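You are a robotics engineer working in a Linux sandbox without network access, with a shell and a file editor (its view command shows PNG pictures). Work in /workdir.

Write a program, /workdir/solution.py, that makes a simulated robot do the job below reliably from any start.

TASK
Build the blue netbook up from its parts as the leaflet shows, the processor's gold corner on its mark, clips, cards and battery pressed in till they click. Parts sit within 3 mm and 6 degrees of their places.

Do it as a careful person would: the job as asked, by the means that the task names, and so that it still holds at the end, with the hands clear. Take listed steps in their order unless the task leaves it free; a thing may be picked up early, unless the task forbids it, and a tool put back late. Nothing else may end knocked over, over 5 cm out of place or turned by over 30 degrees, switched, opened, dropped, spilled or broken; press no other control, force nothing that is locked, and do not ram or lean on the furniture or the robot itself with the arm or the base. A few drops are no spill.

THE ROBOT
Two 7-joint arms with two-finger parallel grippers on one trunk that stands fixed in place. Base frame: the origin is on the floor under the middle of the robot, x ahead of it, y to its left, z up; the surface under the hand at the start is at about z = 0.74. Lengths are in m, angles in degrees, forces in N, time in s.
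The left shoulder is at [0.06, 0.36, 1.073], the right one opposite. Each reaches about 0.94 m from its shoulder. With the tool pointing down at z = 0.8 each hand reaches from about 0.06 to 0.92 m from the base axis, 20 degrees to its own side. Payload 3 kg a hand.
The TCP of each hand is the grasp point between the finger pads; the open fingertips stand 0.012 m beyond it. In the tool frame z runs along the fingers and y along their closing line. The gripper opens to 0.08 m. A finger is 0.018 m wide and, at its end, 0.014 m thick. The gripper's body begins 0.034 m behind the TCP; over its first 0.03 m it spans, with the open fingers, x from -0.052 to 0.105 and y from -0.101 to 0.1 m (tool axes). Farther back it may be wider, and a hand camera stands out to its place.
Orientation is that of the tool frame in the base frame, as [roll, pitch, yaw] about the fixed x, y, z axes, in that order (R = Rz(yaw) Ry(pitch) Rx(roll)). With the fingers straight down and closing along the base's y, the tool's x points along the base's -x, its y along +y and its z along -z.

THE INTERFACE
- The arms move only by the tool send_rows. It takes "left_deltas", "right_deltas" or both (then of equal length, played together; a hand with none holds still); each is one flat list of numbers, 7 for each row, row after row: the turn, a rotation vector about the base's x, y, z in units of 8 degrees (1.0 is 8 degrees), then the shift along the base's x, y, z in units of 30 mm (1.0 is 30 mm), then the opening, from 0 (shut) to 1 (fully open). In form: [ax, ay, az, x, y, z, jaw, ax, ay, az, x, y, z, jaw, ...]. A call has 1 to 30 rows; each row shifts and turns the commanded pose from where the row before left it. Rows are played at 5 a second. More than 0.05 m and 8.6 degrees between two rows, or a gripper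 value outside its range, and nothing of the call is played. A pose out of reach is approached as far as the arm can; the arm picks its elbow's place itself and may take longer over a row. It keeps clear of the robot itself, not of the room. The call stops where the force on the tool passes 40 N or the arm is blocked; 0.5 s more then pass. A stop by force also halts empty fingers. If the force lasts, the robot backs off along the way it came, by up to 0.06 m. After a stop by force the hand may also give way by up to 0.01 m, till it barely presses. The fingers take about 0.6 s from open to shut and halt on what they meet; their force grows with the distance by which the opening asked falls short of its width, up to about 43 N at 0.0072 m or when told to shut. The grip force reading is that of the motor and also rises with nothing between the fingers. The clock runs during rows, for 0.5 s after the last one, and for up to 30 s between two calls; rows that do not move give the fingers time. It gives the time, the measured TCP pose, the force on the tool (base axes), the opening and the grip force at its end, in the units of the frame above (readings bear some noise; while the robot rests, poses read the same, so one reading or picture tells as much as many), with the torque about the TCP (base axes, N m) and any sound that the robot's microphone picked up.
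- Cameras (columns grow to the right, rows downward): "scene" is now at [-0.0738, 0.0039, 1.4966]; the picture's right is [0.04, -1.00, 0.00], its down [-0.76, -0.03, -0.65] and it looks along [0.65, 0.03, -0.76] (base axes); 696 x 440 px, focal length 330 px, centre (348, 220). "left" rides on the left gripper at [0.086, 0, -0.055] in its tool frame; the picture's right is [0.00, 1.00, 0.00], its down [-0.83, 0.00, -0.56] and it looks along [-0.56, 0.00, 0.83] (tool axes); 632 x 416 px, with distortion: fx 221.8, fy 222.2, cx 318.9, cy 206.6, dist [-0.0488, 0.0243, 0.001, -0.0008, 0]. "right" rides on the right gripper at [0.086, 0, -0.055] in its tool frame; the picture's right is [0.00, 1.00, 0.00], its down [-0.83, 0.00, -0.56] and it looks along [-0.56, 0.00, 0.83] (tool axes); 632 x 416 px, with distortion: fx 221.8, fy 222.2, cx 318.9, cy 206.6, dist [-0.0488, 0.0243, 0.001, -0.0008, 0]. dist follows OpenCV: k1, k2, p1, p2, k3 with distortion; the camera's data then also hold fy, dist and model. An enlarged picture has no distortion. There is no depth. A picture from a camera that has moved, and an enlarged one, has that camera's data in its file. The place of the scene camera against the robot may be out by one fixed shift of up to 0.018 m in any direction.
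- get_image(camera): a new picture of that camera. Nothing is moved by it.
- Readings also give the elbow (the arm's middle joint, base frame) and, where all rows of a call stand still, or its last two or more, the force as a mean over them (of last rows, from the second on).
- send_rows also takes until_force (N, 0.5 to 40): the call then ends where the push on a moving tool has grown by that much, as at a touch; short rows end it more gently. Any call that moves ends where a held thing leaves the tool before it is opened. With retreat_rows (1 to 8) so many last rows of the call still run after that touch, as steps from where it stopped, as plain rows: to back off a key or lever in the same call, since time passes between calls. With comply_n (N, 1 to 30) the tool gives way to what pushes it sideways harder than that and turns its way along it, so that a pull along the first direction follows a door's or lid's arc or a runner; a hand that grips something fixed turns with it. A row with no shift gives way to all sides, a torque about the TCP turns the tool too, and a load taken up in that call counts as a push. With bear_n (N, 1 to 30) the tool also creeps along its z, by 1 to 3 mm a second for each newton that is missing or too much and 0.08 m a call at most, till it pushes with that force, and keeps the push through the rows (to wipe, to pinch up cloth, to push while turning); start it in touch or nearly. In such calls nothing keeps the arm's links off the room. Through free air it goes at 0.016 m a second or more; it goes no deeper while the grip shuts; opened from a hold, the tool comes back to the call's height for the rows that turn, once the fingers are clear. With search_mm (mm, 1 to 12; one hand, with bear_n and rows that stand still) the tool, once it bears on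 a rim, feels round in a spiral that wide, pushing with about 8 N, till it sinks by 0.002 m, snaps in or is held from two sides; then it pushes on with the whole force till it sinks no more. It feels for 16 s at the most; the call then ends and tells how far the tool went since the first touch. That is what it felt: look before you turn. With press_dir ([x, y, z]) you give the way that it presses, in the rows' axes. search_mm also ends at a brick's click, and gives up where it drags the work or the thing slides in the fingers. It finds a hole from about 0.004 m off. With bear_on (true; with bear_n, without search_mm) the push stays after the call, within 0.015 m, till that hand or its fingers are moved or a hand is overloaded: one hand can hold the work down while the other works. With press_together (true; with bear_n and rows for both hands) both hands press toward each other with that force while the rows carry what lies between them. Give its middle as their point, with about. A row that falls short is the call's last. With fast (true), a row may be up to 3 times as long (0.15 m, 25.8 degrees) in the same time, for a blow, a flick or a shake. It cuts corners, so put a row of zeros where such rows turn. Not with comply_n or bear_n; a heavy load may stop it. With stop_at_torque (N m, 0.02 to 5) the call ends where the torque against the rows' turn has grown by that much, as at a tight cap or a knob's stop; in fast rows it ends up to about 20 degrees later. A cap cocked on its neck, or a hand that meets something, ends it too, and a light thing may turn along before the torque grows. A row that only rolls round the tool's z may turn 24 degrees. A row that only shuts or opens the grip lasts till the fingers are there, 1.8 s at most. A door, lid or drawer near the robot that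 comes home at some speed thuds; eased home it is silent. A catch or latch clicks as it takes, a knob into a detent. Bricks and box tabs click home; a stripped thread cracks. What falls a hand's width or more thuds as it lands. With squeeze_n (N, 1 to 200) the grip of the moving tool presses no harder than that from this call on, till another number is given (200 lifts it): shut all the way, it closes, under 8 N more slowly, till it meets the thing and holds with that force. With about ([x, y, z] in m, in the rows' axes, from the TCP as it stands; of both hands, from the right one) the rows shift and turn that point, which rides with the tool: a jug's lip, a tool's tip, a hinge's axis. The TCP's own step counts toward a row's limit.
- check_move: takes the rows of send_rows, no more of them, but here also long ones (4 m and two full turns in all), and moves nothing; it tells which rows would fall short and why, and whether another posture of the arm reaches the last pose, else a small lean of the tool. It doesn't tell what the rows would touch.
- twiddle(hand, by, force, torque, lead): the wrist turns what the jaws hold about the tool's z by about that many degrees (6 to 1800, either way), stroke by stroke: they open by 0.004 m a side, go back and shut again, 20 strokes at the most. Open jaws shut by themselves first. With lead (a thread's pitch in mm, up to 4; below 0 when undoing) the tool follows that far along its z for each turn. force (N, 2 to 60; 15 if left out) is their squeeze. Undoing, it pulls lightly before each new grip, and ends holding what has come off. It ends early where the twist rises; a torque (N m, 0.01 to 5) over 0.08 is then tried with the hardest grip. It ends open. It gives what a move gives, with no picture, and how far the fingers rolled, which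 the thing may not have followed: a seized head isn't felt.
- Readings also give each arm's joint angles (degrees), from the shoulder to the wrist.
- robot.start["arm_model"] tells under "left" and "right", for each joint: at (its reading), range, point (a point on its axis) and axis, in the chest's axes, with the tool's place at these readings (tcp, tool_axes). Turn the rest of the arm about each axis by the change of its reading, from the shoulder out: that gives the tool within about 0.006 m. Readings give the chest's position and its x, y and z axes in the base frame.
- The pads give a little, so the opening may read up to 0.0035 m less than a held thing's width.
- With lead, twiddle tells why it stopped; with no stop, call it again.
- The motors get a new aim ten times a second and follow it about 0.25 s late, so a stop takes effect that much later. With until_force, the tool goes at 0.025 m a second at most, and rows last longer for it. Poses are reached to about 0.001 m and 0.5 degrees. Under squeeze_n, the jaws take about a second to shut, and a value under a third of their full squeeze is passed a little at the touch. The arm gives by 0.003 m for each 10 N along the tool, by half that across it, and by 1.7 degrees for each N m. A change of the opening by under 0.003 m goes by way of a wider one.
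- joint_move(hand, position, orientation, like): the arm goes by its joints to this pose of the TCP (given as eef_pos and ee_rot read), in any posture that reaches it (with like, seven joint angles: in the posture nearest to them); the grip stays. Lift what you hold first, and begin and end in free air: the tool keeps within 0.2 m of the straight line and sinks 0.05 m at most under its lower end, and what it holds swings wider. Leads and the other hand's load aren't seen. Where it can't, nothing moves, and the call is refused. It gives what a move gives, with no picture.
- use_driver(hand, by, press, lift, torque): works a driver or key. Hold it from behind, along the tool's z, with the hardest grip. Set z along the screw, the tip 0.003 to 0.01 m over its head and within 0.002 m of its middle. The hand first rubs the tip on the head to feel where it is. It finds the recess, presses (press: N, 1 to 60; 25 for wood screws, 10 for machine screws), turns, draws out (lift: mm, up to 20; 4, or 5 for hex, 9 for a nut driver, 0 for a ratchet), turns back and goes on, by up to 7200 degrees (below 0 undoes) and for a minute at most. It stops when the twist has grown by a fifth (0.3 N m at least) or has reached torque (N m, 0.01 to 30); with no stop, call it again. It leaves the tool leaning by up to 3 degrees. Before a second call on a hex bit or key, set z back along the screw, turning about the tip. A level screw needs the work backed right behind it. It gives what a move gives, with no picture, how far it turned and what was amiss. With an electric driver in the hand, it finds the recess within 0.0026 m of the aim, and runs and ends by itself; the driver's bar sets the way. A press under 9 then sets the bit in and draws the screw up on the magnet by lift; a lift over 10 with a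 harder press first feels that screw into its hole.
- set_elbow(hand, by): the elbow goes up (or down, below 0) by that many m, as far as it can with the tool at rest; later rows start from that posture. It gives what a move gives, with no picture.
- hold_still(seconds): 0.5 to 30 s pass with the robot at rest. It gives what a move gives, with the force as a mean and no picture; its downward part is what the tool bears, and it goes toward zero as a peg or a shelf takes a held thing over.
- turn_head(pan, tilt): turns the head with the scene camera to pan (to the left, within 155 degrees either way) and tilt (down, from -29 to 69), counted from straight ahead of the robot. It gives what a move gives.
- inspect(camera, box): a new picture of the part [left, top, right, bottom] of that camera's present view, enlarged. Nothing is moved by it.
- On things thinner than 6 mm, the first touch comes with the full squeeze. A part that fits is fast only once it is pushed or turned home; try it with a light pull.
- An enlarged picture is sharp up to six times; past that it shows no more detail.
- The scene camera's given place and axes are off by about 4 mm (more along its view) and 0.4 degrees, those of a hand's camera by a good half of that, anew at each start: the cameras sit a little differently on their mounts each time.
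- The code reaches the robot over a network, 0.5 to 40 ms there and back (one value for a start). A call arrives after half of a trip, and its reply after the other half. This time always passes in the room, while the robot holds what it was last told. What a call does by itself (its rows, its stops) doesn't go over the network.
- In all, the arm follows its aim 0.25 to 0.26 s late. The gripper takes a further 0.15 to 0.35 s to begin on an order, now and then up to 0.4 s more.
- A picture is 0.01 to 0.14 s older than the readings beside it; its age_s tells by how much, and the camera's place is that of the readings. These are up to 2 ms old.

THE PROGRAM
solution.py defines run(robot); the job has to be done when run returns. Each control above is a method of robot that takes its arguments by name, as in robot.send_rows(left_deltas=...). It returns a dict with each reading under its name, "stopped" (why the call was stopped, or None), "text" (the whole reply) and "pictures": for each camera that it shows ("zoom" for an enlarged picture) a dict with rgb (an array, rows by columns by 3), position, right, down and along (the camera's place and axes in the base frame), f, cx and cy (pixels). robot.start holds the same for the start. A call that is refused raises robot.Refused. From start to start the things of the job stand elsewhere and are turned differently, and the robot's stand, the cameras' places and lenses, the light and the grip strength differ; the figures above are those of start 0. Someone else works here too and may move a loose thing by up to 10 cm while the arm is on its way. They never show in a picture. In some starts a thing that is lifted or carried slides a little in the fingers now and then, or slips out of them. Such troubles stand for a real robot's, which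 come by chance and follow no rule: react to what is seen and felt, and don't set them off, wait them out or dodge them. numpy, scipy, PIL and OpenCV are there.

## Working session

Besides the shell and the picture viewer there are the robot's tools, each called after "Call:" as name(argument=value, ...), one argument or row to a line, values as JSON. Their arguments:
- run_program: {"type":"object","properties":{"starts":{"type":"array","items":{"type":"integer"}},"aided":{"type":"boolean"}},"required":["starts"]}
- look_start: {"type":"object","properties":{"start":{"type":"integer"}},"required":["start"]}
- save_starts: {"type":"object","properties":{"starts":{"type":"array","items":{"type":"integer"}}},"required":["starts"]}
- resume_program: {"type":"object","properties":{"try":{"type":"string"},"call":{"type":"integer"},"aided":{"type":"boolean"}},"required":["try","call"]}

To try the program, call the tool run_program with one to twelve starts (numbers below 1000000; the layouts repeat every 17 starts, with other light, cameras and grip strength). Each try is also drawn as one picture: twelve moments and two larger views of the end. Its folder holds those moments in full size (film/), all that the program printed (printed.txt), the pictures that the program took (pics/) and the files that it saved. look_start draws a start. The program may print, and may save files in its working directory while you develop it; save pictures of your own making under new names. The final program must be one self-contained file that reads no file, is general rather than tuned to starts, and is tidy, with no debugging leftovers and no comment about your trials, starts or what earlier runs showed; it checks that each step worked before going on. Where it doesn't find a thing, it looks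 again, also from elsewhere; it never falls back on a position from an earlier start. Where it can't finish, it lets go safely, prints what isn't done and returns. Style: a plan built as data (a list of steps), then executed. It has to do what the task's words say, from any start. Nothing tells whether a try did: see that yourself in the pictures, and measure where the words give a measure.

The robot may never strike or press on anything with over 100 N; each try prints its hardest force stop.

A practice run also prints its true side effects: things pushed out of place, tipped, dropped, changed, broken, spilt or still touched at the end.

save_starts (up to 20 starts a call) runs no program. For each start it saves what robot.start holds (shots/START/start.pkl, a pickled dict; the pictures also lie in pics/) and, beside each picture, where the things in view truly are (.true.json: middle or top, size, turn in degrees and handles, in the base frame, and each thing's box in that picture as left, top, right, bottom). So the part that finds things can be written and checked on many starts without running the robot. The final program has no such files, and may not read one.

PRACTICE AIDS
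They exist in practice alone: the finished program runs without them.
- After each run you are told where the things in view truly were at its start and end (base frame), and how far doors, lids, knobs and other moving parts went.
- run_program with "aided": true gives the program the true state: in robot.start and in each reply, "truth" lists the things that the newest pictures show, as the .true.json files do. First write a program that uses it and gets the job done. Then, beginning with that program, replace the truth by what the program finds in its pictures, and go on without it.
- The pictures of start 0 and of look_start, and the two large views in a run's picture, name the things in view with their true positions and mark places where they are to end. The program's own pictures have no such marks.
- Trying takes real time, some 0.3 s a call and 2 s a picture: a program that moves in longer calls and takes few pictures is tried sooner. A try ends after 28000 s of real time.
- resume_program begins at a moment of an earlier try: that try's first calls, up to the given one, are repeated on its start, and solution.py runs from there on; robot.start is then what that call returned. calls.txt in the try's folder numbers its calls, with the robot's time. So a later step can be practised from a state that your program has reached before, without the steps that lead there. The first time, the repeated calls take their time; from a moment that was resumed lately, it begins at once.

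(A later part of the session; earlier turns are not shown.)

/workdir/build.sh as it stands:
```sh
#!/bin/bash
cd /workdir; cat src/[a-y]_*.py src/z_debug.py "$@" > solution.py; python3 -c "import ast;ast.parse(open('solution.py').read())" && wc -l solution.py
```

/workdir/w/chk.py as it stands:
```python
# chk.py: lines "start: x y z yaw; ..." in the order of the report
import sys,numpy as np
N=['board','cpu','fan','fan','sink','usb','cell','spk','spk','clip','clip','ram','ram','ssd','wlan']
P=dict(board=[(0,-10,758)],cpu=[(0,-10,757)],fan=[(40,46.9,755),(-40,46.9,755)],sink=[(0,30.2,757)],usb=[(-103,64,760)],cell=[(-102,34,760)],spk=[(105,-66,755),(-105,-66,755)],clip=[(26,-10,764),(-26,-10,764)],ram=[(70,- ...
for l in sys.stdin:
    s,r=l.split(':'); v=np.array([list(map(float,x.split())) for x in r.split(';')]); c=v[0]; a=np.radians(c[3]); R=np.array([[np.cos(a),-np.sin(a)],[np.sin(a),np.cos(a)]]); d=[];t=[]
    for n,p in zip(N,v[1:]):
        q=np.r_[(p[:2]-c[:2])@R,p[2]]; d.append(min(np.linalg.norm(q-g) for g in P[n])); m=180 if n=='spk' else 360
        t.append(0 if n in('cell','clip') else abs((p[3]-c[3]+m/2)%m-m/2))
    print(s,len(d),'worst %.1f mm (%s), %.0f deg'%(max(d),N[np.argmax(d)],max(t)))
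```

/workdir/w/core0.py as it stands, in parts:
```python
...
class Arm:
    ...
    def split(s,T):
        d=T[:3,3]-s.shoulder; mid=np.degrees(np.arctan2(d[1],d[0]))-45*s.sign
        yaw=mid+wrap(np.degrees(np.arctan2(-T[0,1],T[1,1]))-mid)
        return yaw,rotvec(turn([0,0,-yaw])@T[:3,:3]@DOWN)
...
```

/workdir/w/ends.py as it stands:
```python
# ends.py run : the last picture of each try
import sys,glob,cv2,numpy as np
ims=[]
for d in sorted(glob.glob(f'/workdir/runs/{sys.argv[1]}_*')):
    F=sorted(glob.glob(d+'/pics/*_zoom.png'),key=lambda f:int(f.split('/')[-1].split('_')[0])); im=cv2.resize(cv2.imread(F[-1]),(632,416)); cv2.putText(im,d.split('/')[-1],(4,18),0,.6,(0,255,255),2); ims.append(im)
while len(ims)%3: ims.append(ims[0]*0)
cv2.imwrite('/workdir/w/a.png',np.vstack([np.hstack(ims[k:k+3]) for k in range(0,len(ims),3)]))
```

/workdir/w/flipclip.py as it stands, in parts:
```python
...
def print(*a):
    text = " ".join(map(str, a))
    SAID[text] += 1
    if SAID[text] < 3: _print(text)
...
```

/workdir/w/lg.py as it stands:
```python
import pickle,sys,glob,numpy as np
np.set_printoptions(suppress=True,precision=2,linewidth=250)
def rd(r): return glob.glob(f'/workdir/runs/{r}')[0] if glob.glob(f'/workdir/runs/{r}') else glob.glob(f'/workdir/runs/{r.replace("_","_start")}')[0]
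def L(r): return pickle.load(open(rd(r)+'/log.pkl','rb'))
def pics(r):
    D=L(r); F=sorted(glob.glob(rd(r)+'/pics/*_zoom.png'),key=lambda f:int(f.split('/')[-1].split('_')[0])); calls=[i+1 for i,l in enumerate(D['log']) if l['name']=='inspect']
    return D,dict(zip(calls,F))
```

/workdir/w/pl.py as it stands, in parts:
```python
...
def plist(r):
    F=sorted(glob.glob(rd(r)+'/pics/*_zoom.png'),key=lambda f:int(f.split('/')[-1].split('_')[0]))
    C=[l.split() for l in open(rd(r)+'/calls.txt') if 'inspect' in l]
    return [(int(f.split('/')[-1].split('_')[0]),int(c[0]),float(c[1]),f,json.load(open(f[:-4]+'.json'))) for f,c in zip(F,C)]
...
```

View /workdir/w/a.png

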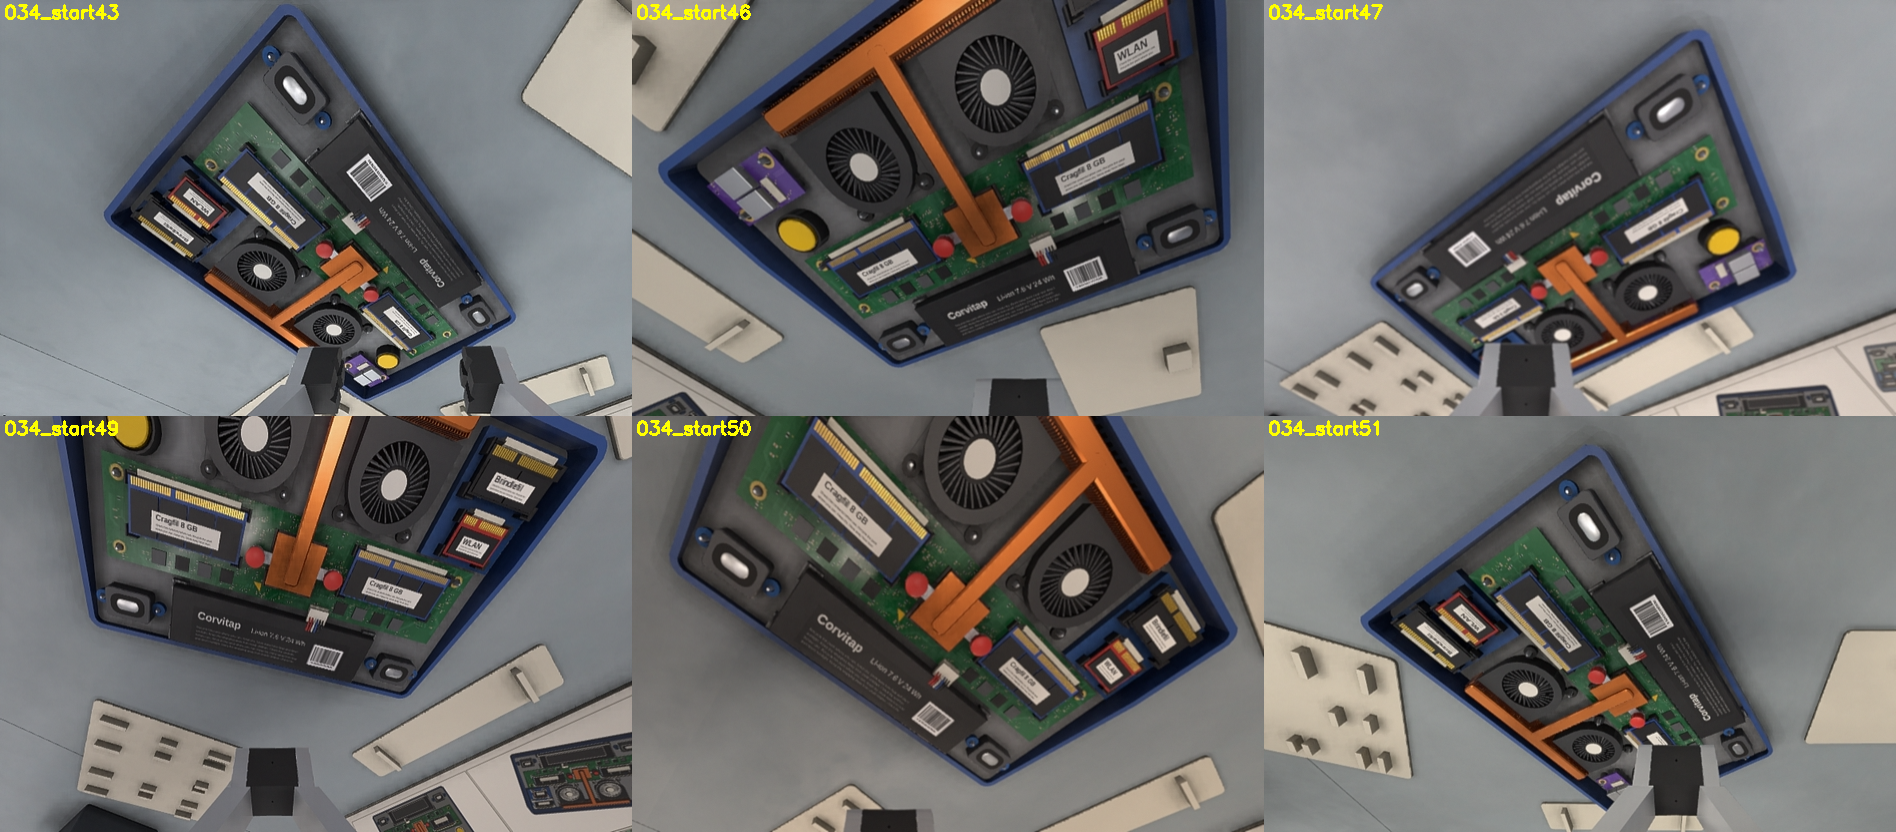

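View /workdir/runs/034_start46/film.png

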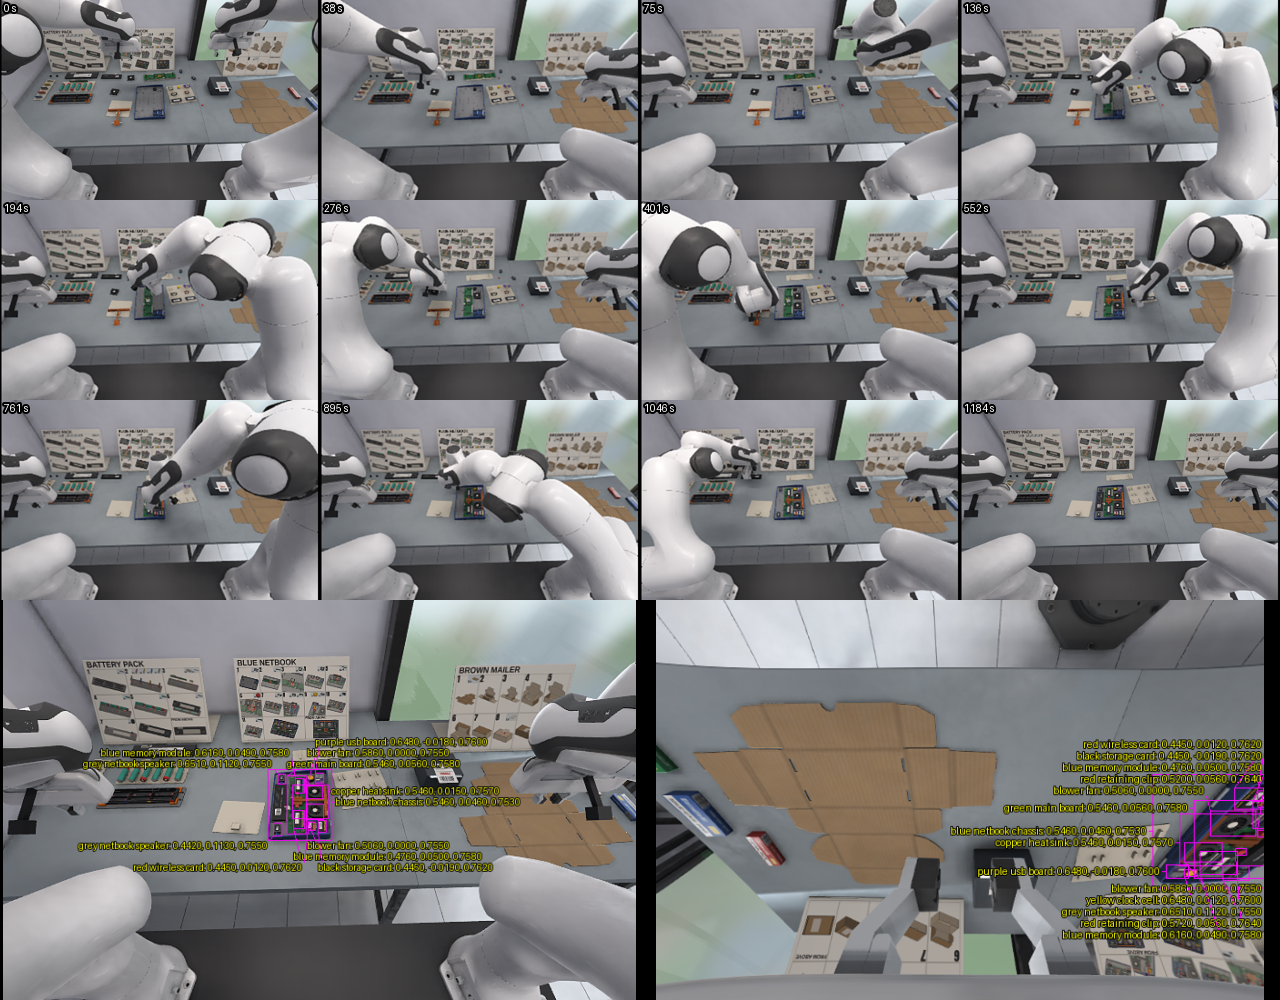

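Call:
run_program(
  starts=[52,54,55,56,58,61],
)

```text
start 52: the program ran to its end; ended at 1212 s after 901 calls; force stops 0; side effects: none; picture: runs/035_start52/film.png
truly, at the start (base frame, m): blue netbook chassis middle [0.54, 0.058, 0.753], turned -84.0 degrees; green main board middle [0.753, 0.05, 0.758], turned -88.0 degrees; netbook processor middle [0.612, -0.15, 0.753], turned -65.0 degrees; blower fan middle [0.717, 0.357, 0.745], turned 108.0 degrees; blower fan middle [0.699, 0.22, 0.745], turned -87.0 degrees; copper heat sink middle [0.559, 0.341, 0.75], turned -25.0 degrees; purple usb board middle [0.661, -0.255, 0.755], turned -65.0 degrees; yellow clock cell middle [0.636, -0.202, 0.753], turned -65.0 degrees; grey netbook speaker middle [0.769, -0.244, 0.745], turned -151.0 degrees; grey netbook speaker middle [0.846, -0.266, 0.745], turned 109.0 degrees; red retaining clip middle [0.867, -0.338, 0.743], turned -35.0 degrees; red retaining clip middle [0.758, -0.164, 0.743], turned 83.0 degrees; blue memory module middle [0.513, -0.209, 0.753], turned -65.0 degrees; blue memory module middle [0.553, -0.294, 0.753], turned -65.0 degrees; black storage card middle [0.564, -0.182, 0.753], turned -65.0 degrees; red wireless card middle [0.602, -0.263, 0.753], turned -65.0 degrees
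truly, at the end (base frame, m): blue netbook chassis middle [0.541, 0.059, 0.753], turned -84.0 degrees; green main board middle [0.532, 0.058, 0.758], turned -84.0 degrees; netbook processor middle [0.532, 0.058, 0.757], turned -84.0 degrees; blower fan middle [0.592, 0.024, 0.755], turned -84.0 degrees; blower fan middle [0.583, 0.103, 0.755], turned -84.0 degrees; copper heat sink middle [0.572, 0.063, 0.757], turned -84.0 degrees; purple usb board middle [0.594, 0.168, 0.76], turned -84.0 degrees; yellow clock cell middle [0.564, 0.164, 0.76], turned 62.0 degrees; grey netbook speaker middle [0.464, 0.157, 0.755], turned -84.0 degrees; grey netbook speaker middle [0.486, -0.053, 0.755], turned -84.0 degrees; red retaining clip middle [0.534, 0.033, 0.764], turned 61.0 degrees; red retaining clip middle [0.529, 0.084, 0.764], turned 104.0 degrees; blue memory module middle [0.53, 0.129, 0.758], turned -84.0 degrees; blue memory module middle [0.545, -0.011, 0.758], turned -84.0 degrees; black storage card middle [0.617, -0.034, 0.762], turned -84.0 degrees; red wireless card middle [0.587, -0.038, 0.762], turned -84.0 degrees
Setback: the battery isn't where it was.
Setback: the battery slipped out of the fingers.
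All the parts are in.

start 54: the program ran to its end; ended at 1038 s after 808 calls; force stops 0; side effects: none; picture: runs/035_start54/film.png
truly, at the start (base frame, m): blue netbook chassis middle [0.539, 0.035, 0.753], turned 159.0 degrees; green main board middle [0.767, -0.089, 0.755], turned -101.0 degrees; netbook processor middle [0.69, -0.144, 0.753], turned -89.0 degrees; blower fan middle [0.734, 0.39, 0.745], turned 95.0 degrees; blower fan middle [0.736, 0.236, 0.745], turned -70.0 degrees; copper heat sink middle [0.558, 0.277, 0.75], turned -106.0 degrees; purple usb board middle [0.693, -0.26, 0.755], turned -89.0 degrees; yellow clock cell middle [0.692, -0.202, 0.753], turned -89.0 degrees; grey netbook speaker middle [0.815, -0.27, 0.745], turned -138.0 degrees; grey netbook speaker middle [0.827, -0.342, 0.745], turned -86.0 degrees; red retaining clip middle [0.435, -0.23, 0.743], turned -103.0 degrees; red retaining clip middle [0.85, -0.186, 0.743], turned -179.0 degrees; blue memory module middle [0.576, -0.158, 0.753], turned -89.0 degrees; blue memory module middle [0.579, -0.252, 0.753], turned -89.0 degrees; black storage card middle [0.633, -0.154, 0.753], turned -89.0 degrees; red wireless card middle [0.636, -0.244, 0.753], turned -89.0 degrees
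truly, at the end (base frame, m): blue netbook chassis middle [0.542, 0.032, 0.753], turned 159.0 degrees; green main board middle [0.546, 0.041, 0.758], turned 159.0 degrees; netbook processor middle [0.546, 0.041, 0.757], turned 159.0 degrees; blower fan middle [0.487, 0.002, 0.755], turned 159.0 degrees; blower fan middle [0.562, -0.026, 0.755], turned 159.0 degrees; copper heat sink middle [0.531, 0.003, 0.757], turned 159.0 degrees; purple usb board middle [0.615, -0.064, 0.76], turned 159.0 degrees; yellow clock cell middle [0.625, -0.036, 0.76], turned -80.0 degrees; grey netbook speaker middle [0.663, 0.057, 0.755], turned -21.0 degrees; grey netbook speaker middle [0.467, 0.131, 0.755], turned -21.0 degrees; red retaining clip middle [0.57, 0.031, 0.764], turned 27.0 degrees; red retaining clip middle [0.521, 0.05, 0.764], turned 131.0 degrees; blue memory module middle [0.609, 0.01, 0.758], turned 159.0 degrees; blue memory module middle [0.478, 0.06, 0.758], turned 159.0 degrees; black storage card middle [0.424, 0.006, 0.762], turned 159.0 degrees; red wireless card middle [0.435, 0.035, 0.762], turned 159.0 degrees
All the parts are in.

start 55: the program ran to its end; ended at 1080 s after 829 calls; force stops 0; side effects: none; picture: runs/035_start55/film.png
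truly, at the start (base frame, m): blue netbook chassis middle [0.588, 0.1, 0.753], turned -90.0 degrees; green main board middle [0.746, 0.248, 0.758], turned -97.0 degrees; netbook processor middle [0.659, -0.107, 0.753], turned -100.0 degrees; blower fan middle [0.686, 0.457, 0.745], turned 173.0 degrees; blower fan middle [0.703, 0.292, 0.745], turned -103.0 degrees; copper heat sink middle [0.472, 0.387, 0.745], turned -89.0 degrees; purple usb board middle [0.639, -0.222, 0.755], turned -100.0 degrees; yellow clock cell middle [0.649, -0.165, 0.753], turned -100.0 degrees; grey netbook speaker middle [0.788, -0.119, 0.745], turned 179.0 degrees; grey netbook speaker middle [0.804, -0.267, 0.745], turned -129.0 degrees; red retaining clip middle [0.458, 0.118, 0.743], turned 91.0 degrees; red retaining clip middle [0.85, -0.184, 0.743], turned 126.0 degrees; blue memory module middle [0.545, -0.098, 0.753], turned -100.0 degrees; blue memory module middle [0.529, -0.191, 0.753], turned -100.0 degrees; black storage card middle [0.602, -0.105, 0.753], turned -100.0 degrees; red wireless card middle [0.586, -0.194, 0.753], turned -100.0 degrees
truly, at the end (base frame, m): blue netbook chassis middle [0.588, 0.101, 0.753], turned -90.0 degrees; green main board middle [0.578, 0.101, 0.758], turned -90.0 degrees; netbook processor middle [0.578, 0.101, 0.757], turned -90.0 degrees; blower fan middle [0.635, 0.062, 0.755], turned -89.0 degrees; blower fan middle [0.635, 0.141, 0.755], turned -90.0 degrees; copper heat sink middle [0.618, 0.101, 0.757], turned -90.0 degrees; purple usb board middle [0.651, 0.204, 0.76], turned -90.0 degrees; yellow clock cell middle [0.622, 0.203, 0.76], turned -80.0 degrees; grey netbook speaker middle [0.521, 0.206, 0.755], turned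 90.0 degrees; grey netbook speaker middle [0.522, -0.004, 0.755], turned 90.0 degrees; red retaining clip middle [0.578, 0.127, 0.764], turned -14.0 degrees; red retaining clip middle [0.578, 0.075, 0.764], turned 170.0 degrees; blue memory module middle [0.583, 0.171, 0.758], turned -90.0 degrees; blue memory module middle [0.584, 0.031, 0.758], turned -90.0 degrees; black storage card middle [0.654, 0.0, 0.762], turned -90.0 degrees; red wireless card middle [0.623, 0.0, 0.762], turned -90.0 degrees
All the parts are in.

start 56: the program ran to its end; ended at 1007 s after 777 calls; force stops 0; side effects: none; picture: runs/035_start56/film.png
truly, at the start (base frame, m): blue netbook chassis middle [0.5, 0.038, 0.753], turned -164.0 degrees; green main board middle [0.717, 0.084, 0.754], turned 92.0 degrees; netbook processor middle [0.635, -0.169, 0.753], turned -83.0 degrees; blower fan middle [0.67, 0.396, 0.745], turned -161.0 degrees; blower fan middle [0.664, 0.282, 0.745], turned -61.0 degrees; copper heat sink middle [0.514, 0.331, 0.746], turned -135.0 degrees; purple usb board middle [0.648, -0.284, 0.755], turned -83.0 degrees; yellow clock cell middle [0.641, -0.226, 0.753], turned -83.0 degrees; grey netbook speaker middle [0.726, -0.221, 0.745], turned 23.0 degrees; grey netbook speaker middle [0.832, -0.27, 0.745], turned -10.0 degrees; red retaining clip middle [0.437, -0.123, 0.743], turned 74.0 degrees; red retaining clip middle [0.779, -0.219, 0.743], turned -66.0 degrees; blue memory module middle [0.523, -0.193, 0.753], turned -83.0 degrees; blue memory module middle [0.533, -0.286, 0.753], turned -83.0 degrees; black storage card middle [0.579, -0.183, 0.753], turned -83.0 degrees; red wireless card middle [0.589, -0.273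, 0.753], turned -83.0 degrees
truly, at the end (base frame, m): blue netbook chassis middle [0.503, 0.036, 0.753], turned -164.0 degrees; green main board middle [0.5, 0.045, 0.758], turned -164.0 degrees; netbook processor middle [0.5, 0.044, 0.757], turned -164.0 degrees; blower fan middle [0.477, -0.02, 0.755], turned -164.0 degrees; blower fan middle [0.554, 0.002, 0.755], turned -164.0 degrees; copper heat sink middle [0.51, 0.006, 0.757], turned -164.0 degrees; purple usb board middle [0.619, 0.004, 0.76], turned -164.0 degrees; yellow clock cell middle [0.61, 0.032, 0.76], turned -28.0 degrees; grey netbook speaker middle [0.585, 0.129, 0.755], turned -164.0 degrees; grey netbook speaker middle [0.383, 0.069, 0.755], turned 16.0 degrees; red retaining clip middle [0.525, 0.052, 0.764], turned -89.0 degrees; red retaining clip middle [0.475, 0.038, 0.764], turned 100.0 degrees; blue memory module middle [0.568, 0.059, 0.758], turned -164.0 degrees; blue memory module middle [0.434, 0.019, 0.758], turned -164.0 degrees; black storage card middle [0.424, -0.056, 0.762], turned -164.0 degrees; red wireless card middle [0.416, -0.026, 0.762], turned -164.0 degrees
All the parts are in.

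start 58: the program ran to its end; ended at 1225 s after 951 calls; force stops 1, the hardest at 40 N; side effects: none; picture: runs/035_start58/film.png
truly, at the start (base frame, m): blue netbook chassis middle [0.564, 0.014, 0.753], turned -88.0 degrees; green main board middle [0.761, 0.011, 0.758], turned -85.0 degrees; netbook processor middle [0.657, -0.17, 0.753], turned -90.0 degrees; blower fan middle [0.663, 0.34, 0.745], turned 22.0 degrees; blower fan middle [0.662, 0.259, 0.745], turned -77.0 degrees; copper heat sink middle [0.518, 0.288, 0.75], turned -25.0 degrees; purple usb board middle [0.656, -0.286, 0.755], turned -90.0 degrees; yellow clock cell middle [0.657, -0.228, 0.753], turned -90.0 degrees; grey netbook speaker middle [0.746, -0.357, 0.745], turned 163.0 degrees; grey netbook speaker middle [0.873, -0.247, 0.745], turned -116.0 degrees; red retaining clip middle [0.72, -0.312, 0.743], turned 154.0 degrees; red retaining clip middle [0.728, -0.161, 0.743], turned -52.0 degrees; blue memory module middle [0.543, -0.181, 0.753], turned -90.0 degrees; blue memory module middle [0.542, -0.275, 0.753], turned -90.0 degrees; black storage card middle [0.6, -0.178, 0.753], turned -90.0 degrees; red wireless card middle [0.599, -0.268, 0.753], turned -90.0 degrees
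truly, at the end (base frame, m): blue netbook chassis middle [0.568, 0.018, 0.753], turned -87.0 degrees; green main board middle [0.558, 0.018, 0.758], turned -87.0 degrees; netbook processor middle [0.559, 0.018, 0.757], turned -87.0 degrees; blower fan middle [0.617, -0.019, 0.755], turned -86.0 degrees; blower fan middle [0.612, 0.06, 0.755], turned -87.0 degrees; copper heat sink middle [0.599, 0.02, 0.757], turned -87.0 degrees; purple usb board middle [0.626, 0.124, 0.76], turned -87.0 degrees; yellow clock cell middle [0.596, 0.122, 0.76], turned 30.0 degrees; grey netbook speaker middle [0.497, 0.119, 0.755], turned -87.0 degrees; grey netbook speaker middle [0.507, -0.09, 0.755], turned -88.0 degrees; red retaining clip middle [0.56, -0.008, 0.764], turned -114.0 degrees; red retaining clip middle [0.557, 0.044, 0.764], turned -35.0 degrees; blue memory module middle [0.561, 0.088, 0.758], turned -87.0 degrees; blue memory module middle [0.568, -0.052, 0.758], turned -87.0 degrees; black storage card middle [0.639, -0.079, 0.762], turned -88.0 degrees; red wireless card middle [0.608, -0.081, 0.762], turned -87.0 degrees
Setback: the clip isn't seen under the hand.
All the parts are in.

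start 61: the program ran to its end; ended at 1040 s after 828 calls; force stops 0; side effects: none; picture: runs/035_start61/film.png
truly, at the start (base frame, m): blue netbook chassis middle [0.567, -0.09, 0.753], turned -7.0 degrees; green main board middle [0.862, -0.092, 0.758], turned -93.0 degrees; netbook processor middle [0.719, -0.281, 0.753], turned -86.0 degrees; blower fan middle [0.781, 0.208, 0.745], turned -102.0 degrees; blower fan middle [0.773, 0.091, 0.745], turned -87.0 degrees; copper heat sink middle [0.642, 0.182, 0.746], turned -97.0 degrees; purple usb board middle [0.726, -0.396, 0.755], turned -86.0 degrees; yellow clock cell middle [0.722, -0.338, 0.753], turned -86.0 degrees; grey netbook speaker middle [0.758, -0.077, 0.745], turned -172.0 degrees; grey netbook speaker middle [0.806, -0.394, 0.745], turned -143.0 degrees; red retaining clip middle [0.524, -0.393, 0.743], turned -104.0 degrees; red retaining clip middle [0.762, -0.142, 0.743], turned 101.0 degrees; blue memory module middle [0.606, -0.299, 0.753], turned -86.0 degrees; blue memory module middle [0.612, -0.393, 0.753], turned -86.0 degrees; black storage card middle [0.662, -0.292, 0.753], turned -86.0 degrees; red wireless card middle [0.668, -0.382, 0.753], turned -86.0 degrees
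truly, at the end (base frame, m): blue netbook chassis middle [0.566, -0.085, 0.753], turned -7.0 degrees; green main board middle [0.565, -0.094, 0.758], turned -7.0 degrees; netbook processor middle [0.565, -0.094, 0.757], turned -7.0 degrees; blower fan middle [0.611, -0.043, 0.755], turned -6.0 degrees; blower fan middle [0.532, -0.034, 0.755], turned -7.0 degrees; copper heat sink middle [0.57, -0.054, 0.757], turned -7.0 degrees; purple usb board middle [0.472, -0.009, 0.76], turned -7.0 degrees; yellow clock cell middle [0.469, -0.039, 0.76], turned -18.0 degrees; grey netbook speaker middle [0.663, -0.163, 0.755], turned 173.0 degrees; grey netbook speaker middle [0.454, -0.138, 0.755], turned 173.0 degrees; red retaining clip middle [0.591, -0.097, 0.764], turned -111.0 degrees; red retaining clip middle [0.54, -0.091, 0.764], turned 64.0 degrees; blue memory module middle [0.497, -0.08, 0.758], turned -7.0 degrees; blue memory module middle [0.636, -0.096, 0.758], turned -7.0 degrees; black storage card middle [0.674, -0.031, 0.762], turned -7.0 degrees; red wireless card middle [0.671, -0.062, 0.762], turned -7.0 degrees
Setback: the memory module slipped out of the fingers.
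All the parts are in.
```

```bash
cd /workdir && python3 w/chk.py <<'E'
52:541 59 753 -84;532 58 758 -84;532 58 757 -84;592 24 755 -84;583 103 755 -84;572 63 757 -84;594 168 760 -84;564 164 760 0;464 157 755 -84;486 -53 755 -84;534 33 764 0;529 84 764 0;530 129 758 -84;545 -11 758 -84;617 -34 762 -84;587 -38 762 -84
54:542 32 753 159;546 41 758 159;546 41 757 159;487 2 755 159;562 -26 755 159;531 3 757 159;615 -64 760 159;625 -36 760 0;663 57 755 -21;467 131 755 -21;570 31 764 0;521 50 764 0;609 10 758 159;478 60 758 159;424 6 762 159;435 35 762 159
55:588 101 753 -90;578 101 758 -90;578 101 757 -90;635 62 755 -89;635 141 755 -90;618 101 757 -90;651 204 760 -90;622 203 760 0;521 206 755 90;522 -4 755 90;578 127 764 0;578 75 764 0;583 171 758 -90;584 31 758 -90;654 0 762 -90;623 0 762 -90
56:503 36 753 -164;500 45 758 -164;500 44 757 -164;477 -20 755 -164;554 2 755 -164;510 6 757 -164;619 4 760 -164;610 32 760 0;585 129 755 -164;383 69 755 16;525 52 764 0;475 38 764 0;568 59 758 -164;434 19 758 -164;424 -56 762 -164;416 -26 762 -164
58:568 18 753 -87;558 18 758 -87;559 18 757 -87;617 -19 755 -86;612 60 755 -87;599 20 757 -87;626 124 760 -87;596 122 760 0;497 119 755 -87;507 -90 755 -88;560 -8 764 0;557 44 764 0;561 88 758 -87;568 -52 758 -87;639 -79 762 -88;608 -81 762 -87
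61:566 -85 753 -7;565 -94 758 -7;565 -94 757 -7;611 -43 755 -6;532 -34 755 -7;570 -54 757 -7;472 -9 760 -7;469 -39 760 0;663 -163 755 173;454 -138 755 173;591 -97 764 0;540 -91 764 0;497 -80 758 -7;636 -96 758 -7;674 -31 762 -7;671 -62 762 -7
E
python3 w/ends.py 035; grep -v -E "s (inspect|send_rows|hold_still|joint_move|set_elbow)$" runs/035_start58/calls.txt | grep -v "as much as was asked" | cut -c1-300 | head; cat w/pl.py
```

```text
52 15 worst 1.3 mm (sink), 0 deg
54 15 worst 1.2 mm (spk), 0 deg
55 15 worst 1.0 mm (fan), 1 deg
56 15 worst 1.7 mm (spk), 0 deg
58 15 worst 1.1 mm (cpu), 1 deg
61 15 worst 1.8 mm (ram), 1 deg
# pl.py run a b [step]: list pictures
from lg import *
import json
def plist(r):
    F=sorted(glob.glob(rd(r)+'/pics/*_zoom.png'),key=lambda f:int(f.split('/')[-1].split('_')[0]))
    C=[l.split() for l in open(rd(r)+'/calls.txt') if 'inspect' in l]
    return [(int(f.split('/')[-1].split('_')[0]),int(c[0]),float(c[1]),f,json.load(open(f[:-4]+'.json'))) for f,c in zip(F,C)]
if __name__=='__main__':
    a,b=map(int,sys.argv[2:4])
    for k,(n,c,t,f,j) in enumerate(plist(sys.argv[1])):
        if a<=k<=b: print(k,'call',c,'t',int(t),(np.array(j['position'])*1000).round().astype(int),'f',int(j['f']))
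```

View /workdir/w/a.png

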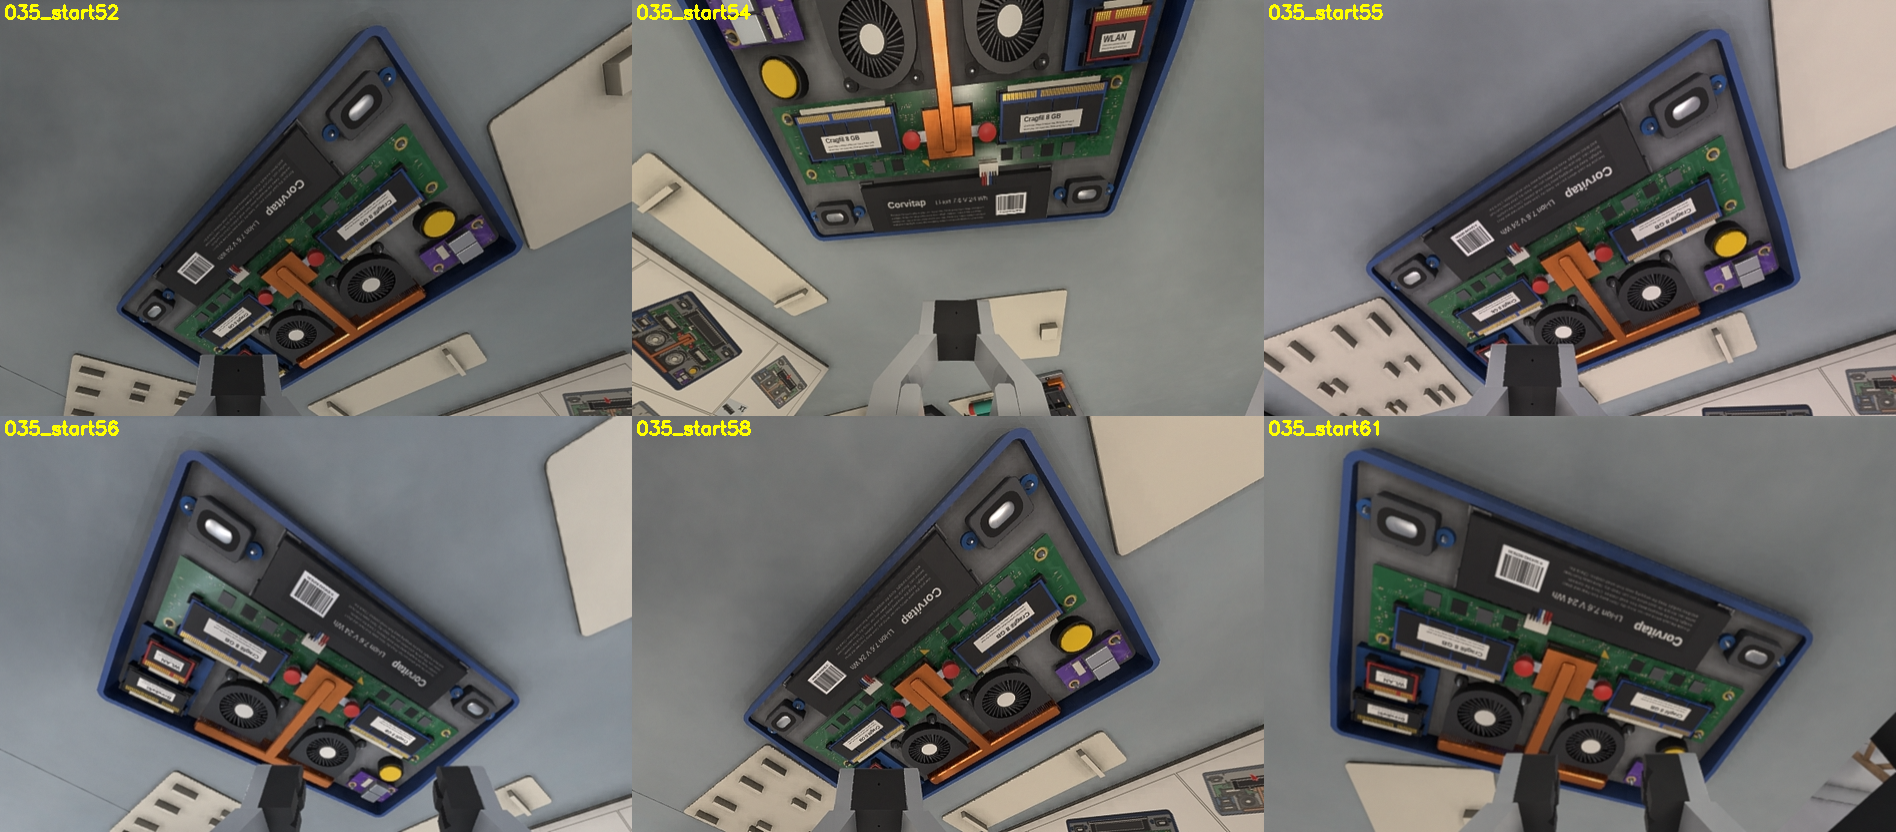

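```bash
cd /workdir && cmp solution.py old/final3.py && ./build.sh
```

```text
1827 solution.py
```

Call:
run_program(
  starts=[58],
  aided=true,
)

```text
start 58: the program ran to its end; ended at 1149 s after 884 calls; force stops 0; side effects: none; picture: runs/036_start58/film.png
truly, at the start (base frame, m): blue netbook chassis middle [0.564, 0.014, 0.753], turned -88.0 degrees; green main board middle [0.761, 0.011, 0.758], turned -85.0 degrees; netbook processor middle [0.657, -0.17, 0.753], turned -90.0 degrees; blower fan middle [0.663, 0.34, 0.745], turned 22.0 degrees; blower fan middle [0.662, 0.259, 0.745], turned -77.0 degrees; copper heat sink middle [0.518, 0.288, 0.75], turned -25.0 degrees; purple usb board middle [0.656, -0.286, 0.755], turned -90.0 degrees; yellow clock cell middle [0.657, -0.228, 0.753], turned -90.0 degrees; grey netbook speaker middle [0.746, -0.357, 0.745], turned 163.0 degrees; grey netbook speaker middle [0.873, -0.247, 0.745], turned -116.0 degrees; red retaining clip middle [0.72, -0.312, 0.743], turned 154.0 degrees; red retaining clip middle [0.728, -0.161, 0.743], turned -52.0 degrees; blue memory module middle [0.543, -0.181, 0.753], turned -90.0 degrees; blue memory module middle [0.542, -0.275, 0.753], turned -90.0 degrees; black storage card middle [0.6, -0.178, 0.753], turned -90.0 degrees; red wireless card middle [0.599, -0.268, 0.753], turned -90.0 degrees
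truly, at the end (base frame, m): blue netbook chassis middle [0.563, 0.016, 0.753], turned -88.0 degrees; green main board middle [0.553, 0.015, 0.758], turned -88.0 degrees; netbook processor middle [0.553, 0.016, 0.757], turned -88.0 degrees; blower fan middle [0.612, -0.022, 0.755], turned -88.0 degrees; blower fan middle [0.609, 0.057, 0.755], turned -89.0 degrees; copper heat sink middle [0.593, 0.017, 0.757], turned -88.0 degrees; purple usb board middle [0.624, 0.121, 0.76], turned -88.0 degrees; yellow clock cell middle [0.594, 0.119, 0.76], turned 106.0 degrees; grey netbook speaker middle [0.493, 0.119, 0.755], turned 92.0 degrees; grey netbook speaker middle [0.501, -0.091, 0.755], turned -88.0 degrees; red retaining clip middle [0.554, -0.011, 0.764], turned -159.0 degrees; red retaining clip middle [0.552, 0.041, 0.764], turned -6.0 degrees; blue memory module middle [0.557, 0.086, 0.758], turned -88.0 degrees; blue memory module middle [0.562, -0.054, 0.758], turned -88.0 degrees; black storage card middle [0.633, -0.083, 0.762], turned -89.0 degrees; red wireless card middle [0.602, -0.084, 0.762], turned -88.0 degrees
All the parts are in.
real 1305 cpu 143 calls 884
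```

```bash
cd /workdir && cp old/final3.py solution.py && cat w/stops.py && cd w && python3 stops.py 036_58 2>&1 | cut -c1-250 | tail -20; grep -E "STEP|SETBACK|relay|slide|righting" ../runs/036_start58/notes.txt | cut -c1-140
```

```text
from lg import *
for r in sorted(sum((glob.glob(f'/workdir/runs/{a}_start*') for a in sys.argv[1:]),[])):
    r=r.split('/')[-1]; D=L(r)
    for i,l in enumerate(D['log']):
        s=l['reply'].get('stopped')
        if s and 'until_force' not in l['args']: print(r,i,l['name'],s[:200],[k for k in l['args']])
        elif s and '40' in s: print(r,i,'UF',s[:200])
   0    0 STEP main board (0, -10, 11.6)
 111  158 STEP processor (0, 0, 3.6)
 149  200 STEP fan (-40, 46.9, 10)
 192  257 STEP fan (40, 46.9, 10)
 233  311 STEP heat sink (0, 0, 7.1)
 273  365 STEP clip (-26, 0, 8.7)
 313  417 STEP clip (26, 0, 8.7)
 361  471 STEP memory module (-70, 6, 4)
 415  538 STEP memory module (70, 6, 4)
 470  606 STEP wireless card (101, 35, 20)
 520  667 STEP storage card (101, 66, 20)
 571  727 STEP clock cell (-102, 34, 18)
 611  783 STEP USB board (-103, 64, 17)
 655  852 STEP speaker (-105, -66, 10)
 698  916 STEP speaker (105, -66, 10)
 770 1008  slide right 15.08 [-51.96 -30.     0.  ]
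 818 1069 STEP battery (0, -64, 10)
```

```bash
cd /workdir/w && python3 - <<'P'
from pl import *
P=plist('035_58'); byc={c:(k,j) for k,(n,c,t,f,j) in enumerate(P)}
C=[l.split() for l in open(rd('035_58')+'/calls.txt') if l[0].isdigit()]
line='';t0=0
for c in C:
    n,t,name=int(c[0]),float(c[1]),c[3]
    if n>72:
        if name=='inspect':
            k,j=byc[n]
            if not line.endswith('] ') and line.count(' ')>4: print(line+'[p%d c%d %s]'%(k,n,' '.join('%d'%(x*1000) for x in j['position'])))
            line=''
        elif name!='hold_still': line+='%s%.1f '%({'send_rows':'','joint_move':'J','set_elbow':'E'}[name],t-t0)
    t0=t
P
```

```text
1.9 0.7 2.0 1.8 1.1 0.9 2.1 1.0 [p31 c91 463 11 839]
1.4 0.7 3.2 1.2 1.5 2.2 [p35 c104 496 -71 970]
1.9 0.7 2.7 1.2 1.1 0.8 2.1 0.7 [p42 c129 557 -74 847]
1.9 0.7 0.7 2.4 0.7 1.6 1.2 0.9 2.3 0.7 [p53 c170 524 53 845]
2.7 2.1 1.2 1.6 2.1 [p57 c182 569 -6 913]
1.8 0.7 2.4 1.7 1.1 1.0 5.1 0.7 [p64 c207 691 -17 844]
1.2 1.8 2.0 1.2 1.2 1.6 1.3 [p68 c221 677 18 911]
1.8 0.7 0.8 0.7 2.3 1.0 1.1 1.0 2.9 0.7 [p75 c248 533 16 851]
1.5 0.7 0.8 2.9 1.3 1.5 2.2 [p79 c262 541 90 945]
1.7 0.8 2.5 0.7 1.0 1.1 1.0 2.7 [p93 c313 556 -40 852]
1.2 0.7 0.7 2.6 1.2 1.5 2.2 [p97 c327 608 6 901]
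1.7 0.8 2.3 0.7 1.2 1.1 1.0 3.1 [p104 c352 555 -96 851]
1.2 2.6 1.3 1.5 2.2 [p108 c364 612 -43 902]
1.9 0.7 2.3 1.2 1.1 0.9 4.3 0.7 [p115 c389 559 9 861]
1.4 0.7 2.4 1.2 1.5 2.2 [p119 c402 622 45 918]
5.3 0.8 0.7 2.0 1.1 1.6 [p123 c415 629 58 916]
1.9 0.7 2.3 1.0 1.1 1.1 0.8 3.7 0.7 [p130 c441 567 -144 835]
1.6 0.7 0.7 1.8 1.3 1.0 1.6 2.2 [p134 c456 628 -94 913]
5.4 0.7 0.7 0.8 2.6 1.2 1.3 [p138 c470 628 -95 915]
1.9 2.5 1.1 1.2 0.7 2.0 [p145 c493 604 -168 851]
1.5 0.7 0.7 2.0 1.3 1.5 2.0 [p149 c507 661 -125 909]
4.8 0.7 0.8 2.7 1.1 1.4 [p153 c520 569 6 896]
1.8 0.8 2.5 1.2 1.1 0.7 1.4 [p160 c544 642 -167 851]
1.4 0.7 0.8 1.5 1.0 0.7 [p166 c564 638 -167 834]
1.2 0.8 0.7 1.2 1.6 1.2 1.5 2.0 [p172 c589 693 -127 920]
4.9 0.7 0.8 2.3 1.1 1.2 [p176 c602 693 -125 912]
1.7 0.7 2.3 1.2 1.1 0.8 3.9 [p183 c626 641 48 853]
1.1 0.7 1.8 0.8 1.2 1.5 4.1 J1.8 J2.0 3.6 [p187 c643 612 184 902]
1.8 0.8 2.3 0.9 1.2 0.7 5.0 0.7 [p194 c670 693 131 874]
1.0 2.7 1.2 1.5 5.6 J1.9 J2.6 3.7 [p198 c685 642 196 912]
1.8 0.8 2.3 0.7 1.2 1.1 1.0 3.6 0.9 3.9 1.3 1.5 0.8 2.3 [p205 c719 775 -278 896]
1.8 0.7 0.7 2.4 0.7 1.1 1.2 0.9 3.4 0.7 [p208 c738 497 33 844]
1.2 0.7 2.0 1.0 0.7 [p212 c750 498 35 833]
1.2 3.2 1.2 1.6 3.1 J1.9 J2.6 3.7 [p214 c761 519 187 904]
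3.2 2.9 2.8 0.7 0.7 0.8 1.8 5.5 1.1 0.8 1.5 [p246 c851 829 -340 882]
1.7 2.6 1.1 1.1 1.0 4.5 0.8 [p249 c867 510 -182 834]
1.2 3.1 1.2 1.6 2.1 [p255 c885 565 -130 905]
1.8 0.8 2.3 1.7 1.1 1.2 4.9 0.9 [p262 c913 494 130 834]
1.3 0.7 0.8 1.5 1.9 1.4 1.2 1.5 2.2 [p266 c929 430 63 940]
2.7 0.7 0.7 0.8 0.7 2.7 1.2 1.0 [p270 c944 586 54 941]
```

```bash
cd /workdir && ./final.sh && cmp solution.py old/final3.py && cmp solution.py runs/035_start52/solution.py && echo same && grep -n -i -E "open\(|pickle|truth|dev\b|debug|trial|start [0-9]|earlier" solution.py; grep -n "#" solution.py | grep -v -- "-----" | cut -c1-150
```

```text
1760 lines; longest 120 ; note/six: []
undefined set()
same
404:        trials = np.repeat(best, 3000 // len(best), 0) + width * random.standard_normal((3000, 6))
405:        columns = np.clip(np.rint(2 * (rates[some] @ trials.T + reach)), 0, 4 * reach).astype(int)
406:        score = np.take_along_axis(table, columns, 1).mean(0) * (1 - 0.004 * (trials ** 2).sum(1))
407:        best = trials[np.argsort(-score)[:30]]
25:TABLE = 740.0  # the height of the table top
26:TRAY = 11.0  # how far over it the parts on a tray lie
360:        # Shadows change the lightness, so it counts for less where the hue changes too.
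581:# The boxes that the gripper with its camera, and the wrist, take up: x from, x to, half y, underside.
584:HAND_LENGTH = 320  # from the fingertips to the back of the wrist
780:ROUND = 24  # the turns that are tried for a round part
830:FIXED = 0.02  # the spread of a coordinate that is known
831:STANDPOINTS = ((0, 0), (40, 110), (-30, -120), (-70, 30))  # where one survey after another looks from
832:UPSETS = (0, 180, 75, -75)  # how far about its length a part that has fallen may be turned over
1216:PITCHES = (0, 8, -8, 15, -15, 22, -22, 30, -30, 37, -37, 42, -42)  # how far a hand may lean about its closing line
1296:    random = np.random.default_rng(0)  # so that a nudge that did nothing isn't repeated
1305:        close = close[norm(close[:, :2] - pose[:2, 3], axis=1) > 2.5]  # a pin in the part's own hole is no hindrance
1489:TRIES = 20  # how often a step may look and act
1491:# The tries at a seat: how far to aim aside, and how far the part may have slid in the fingers by then.
```

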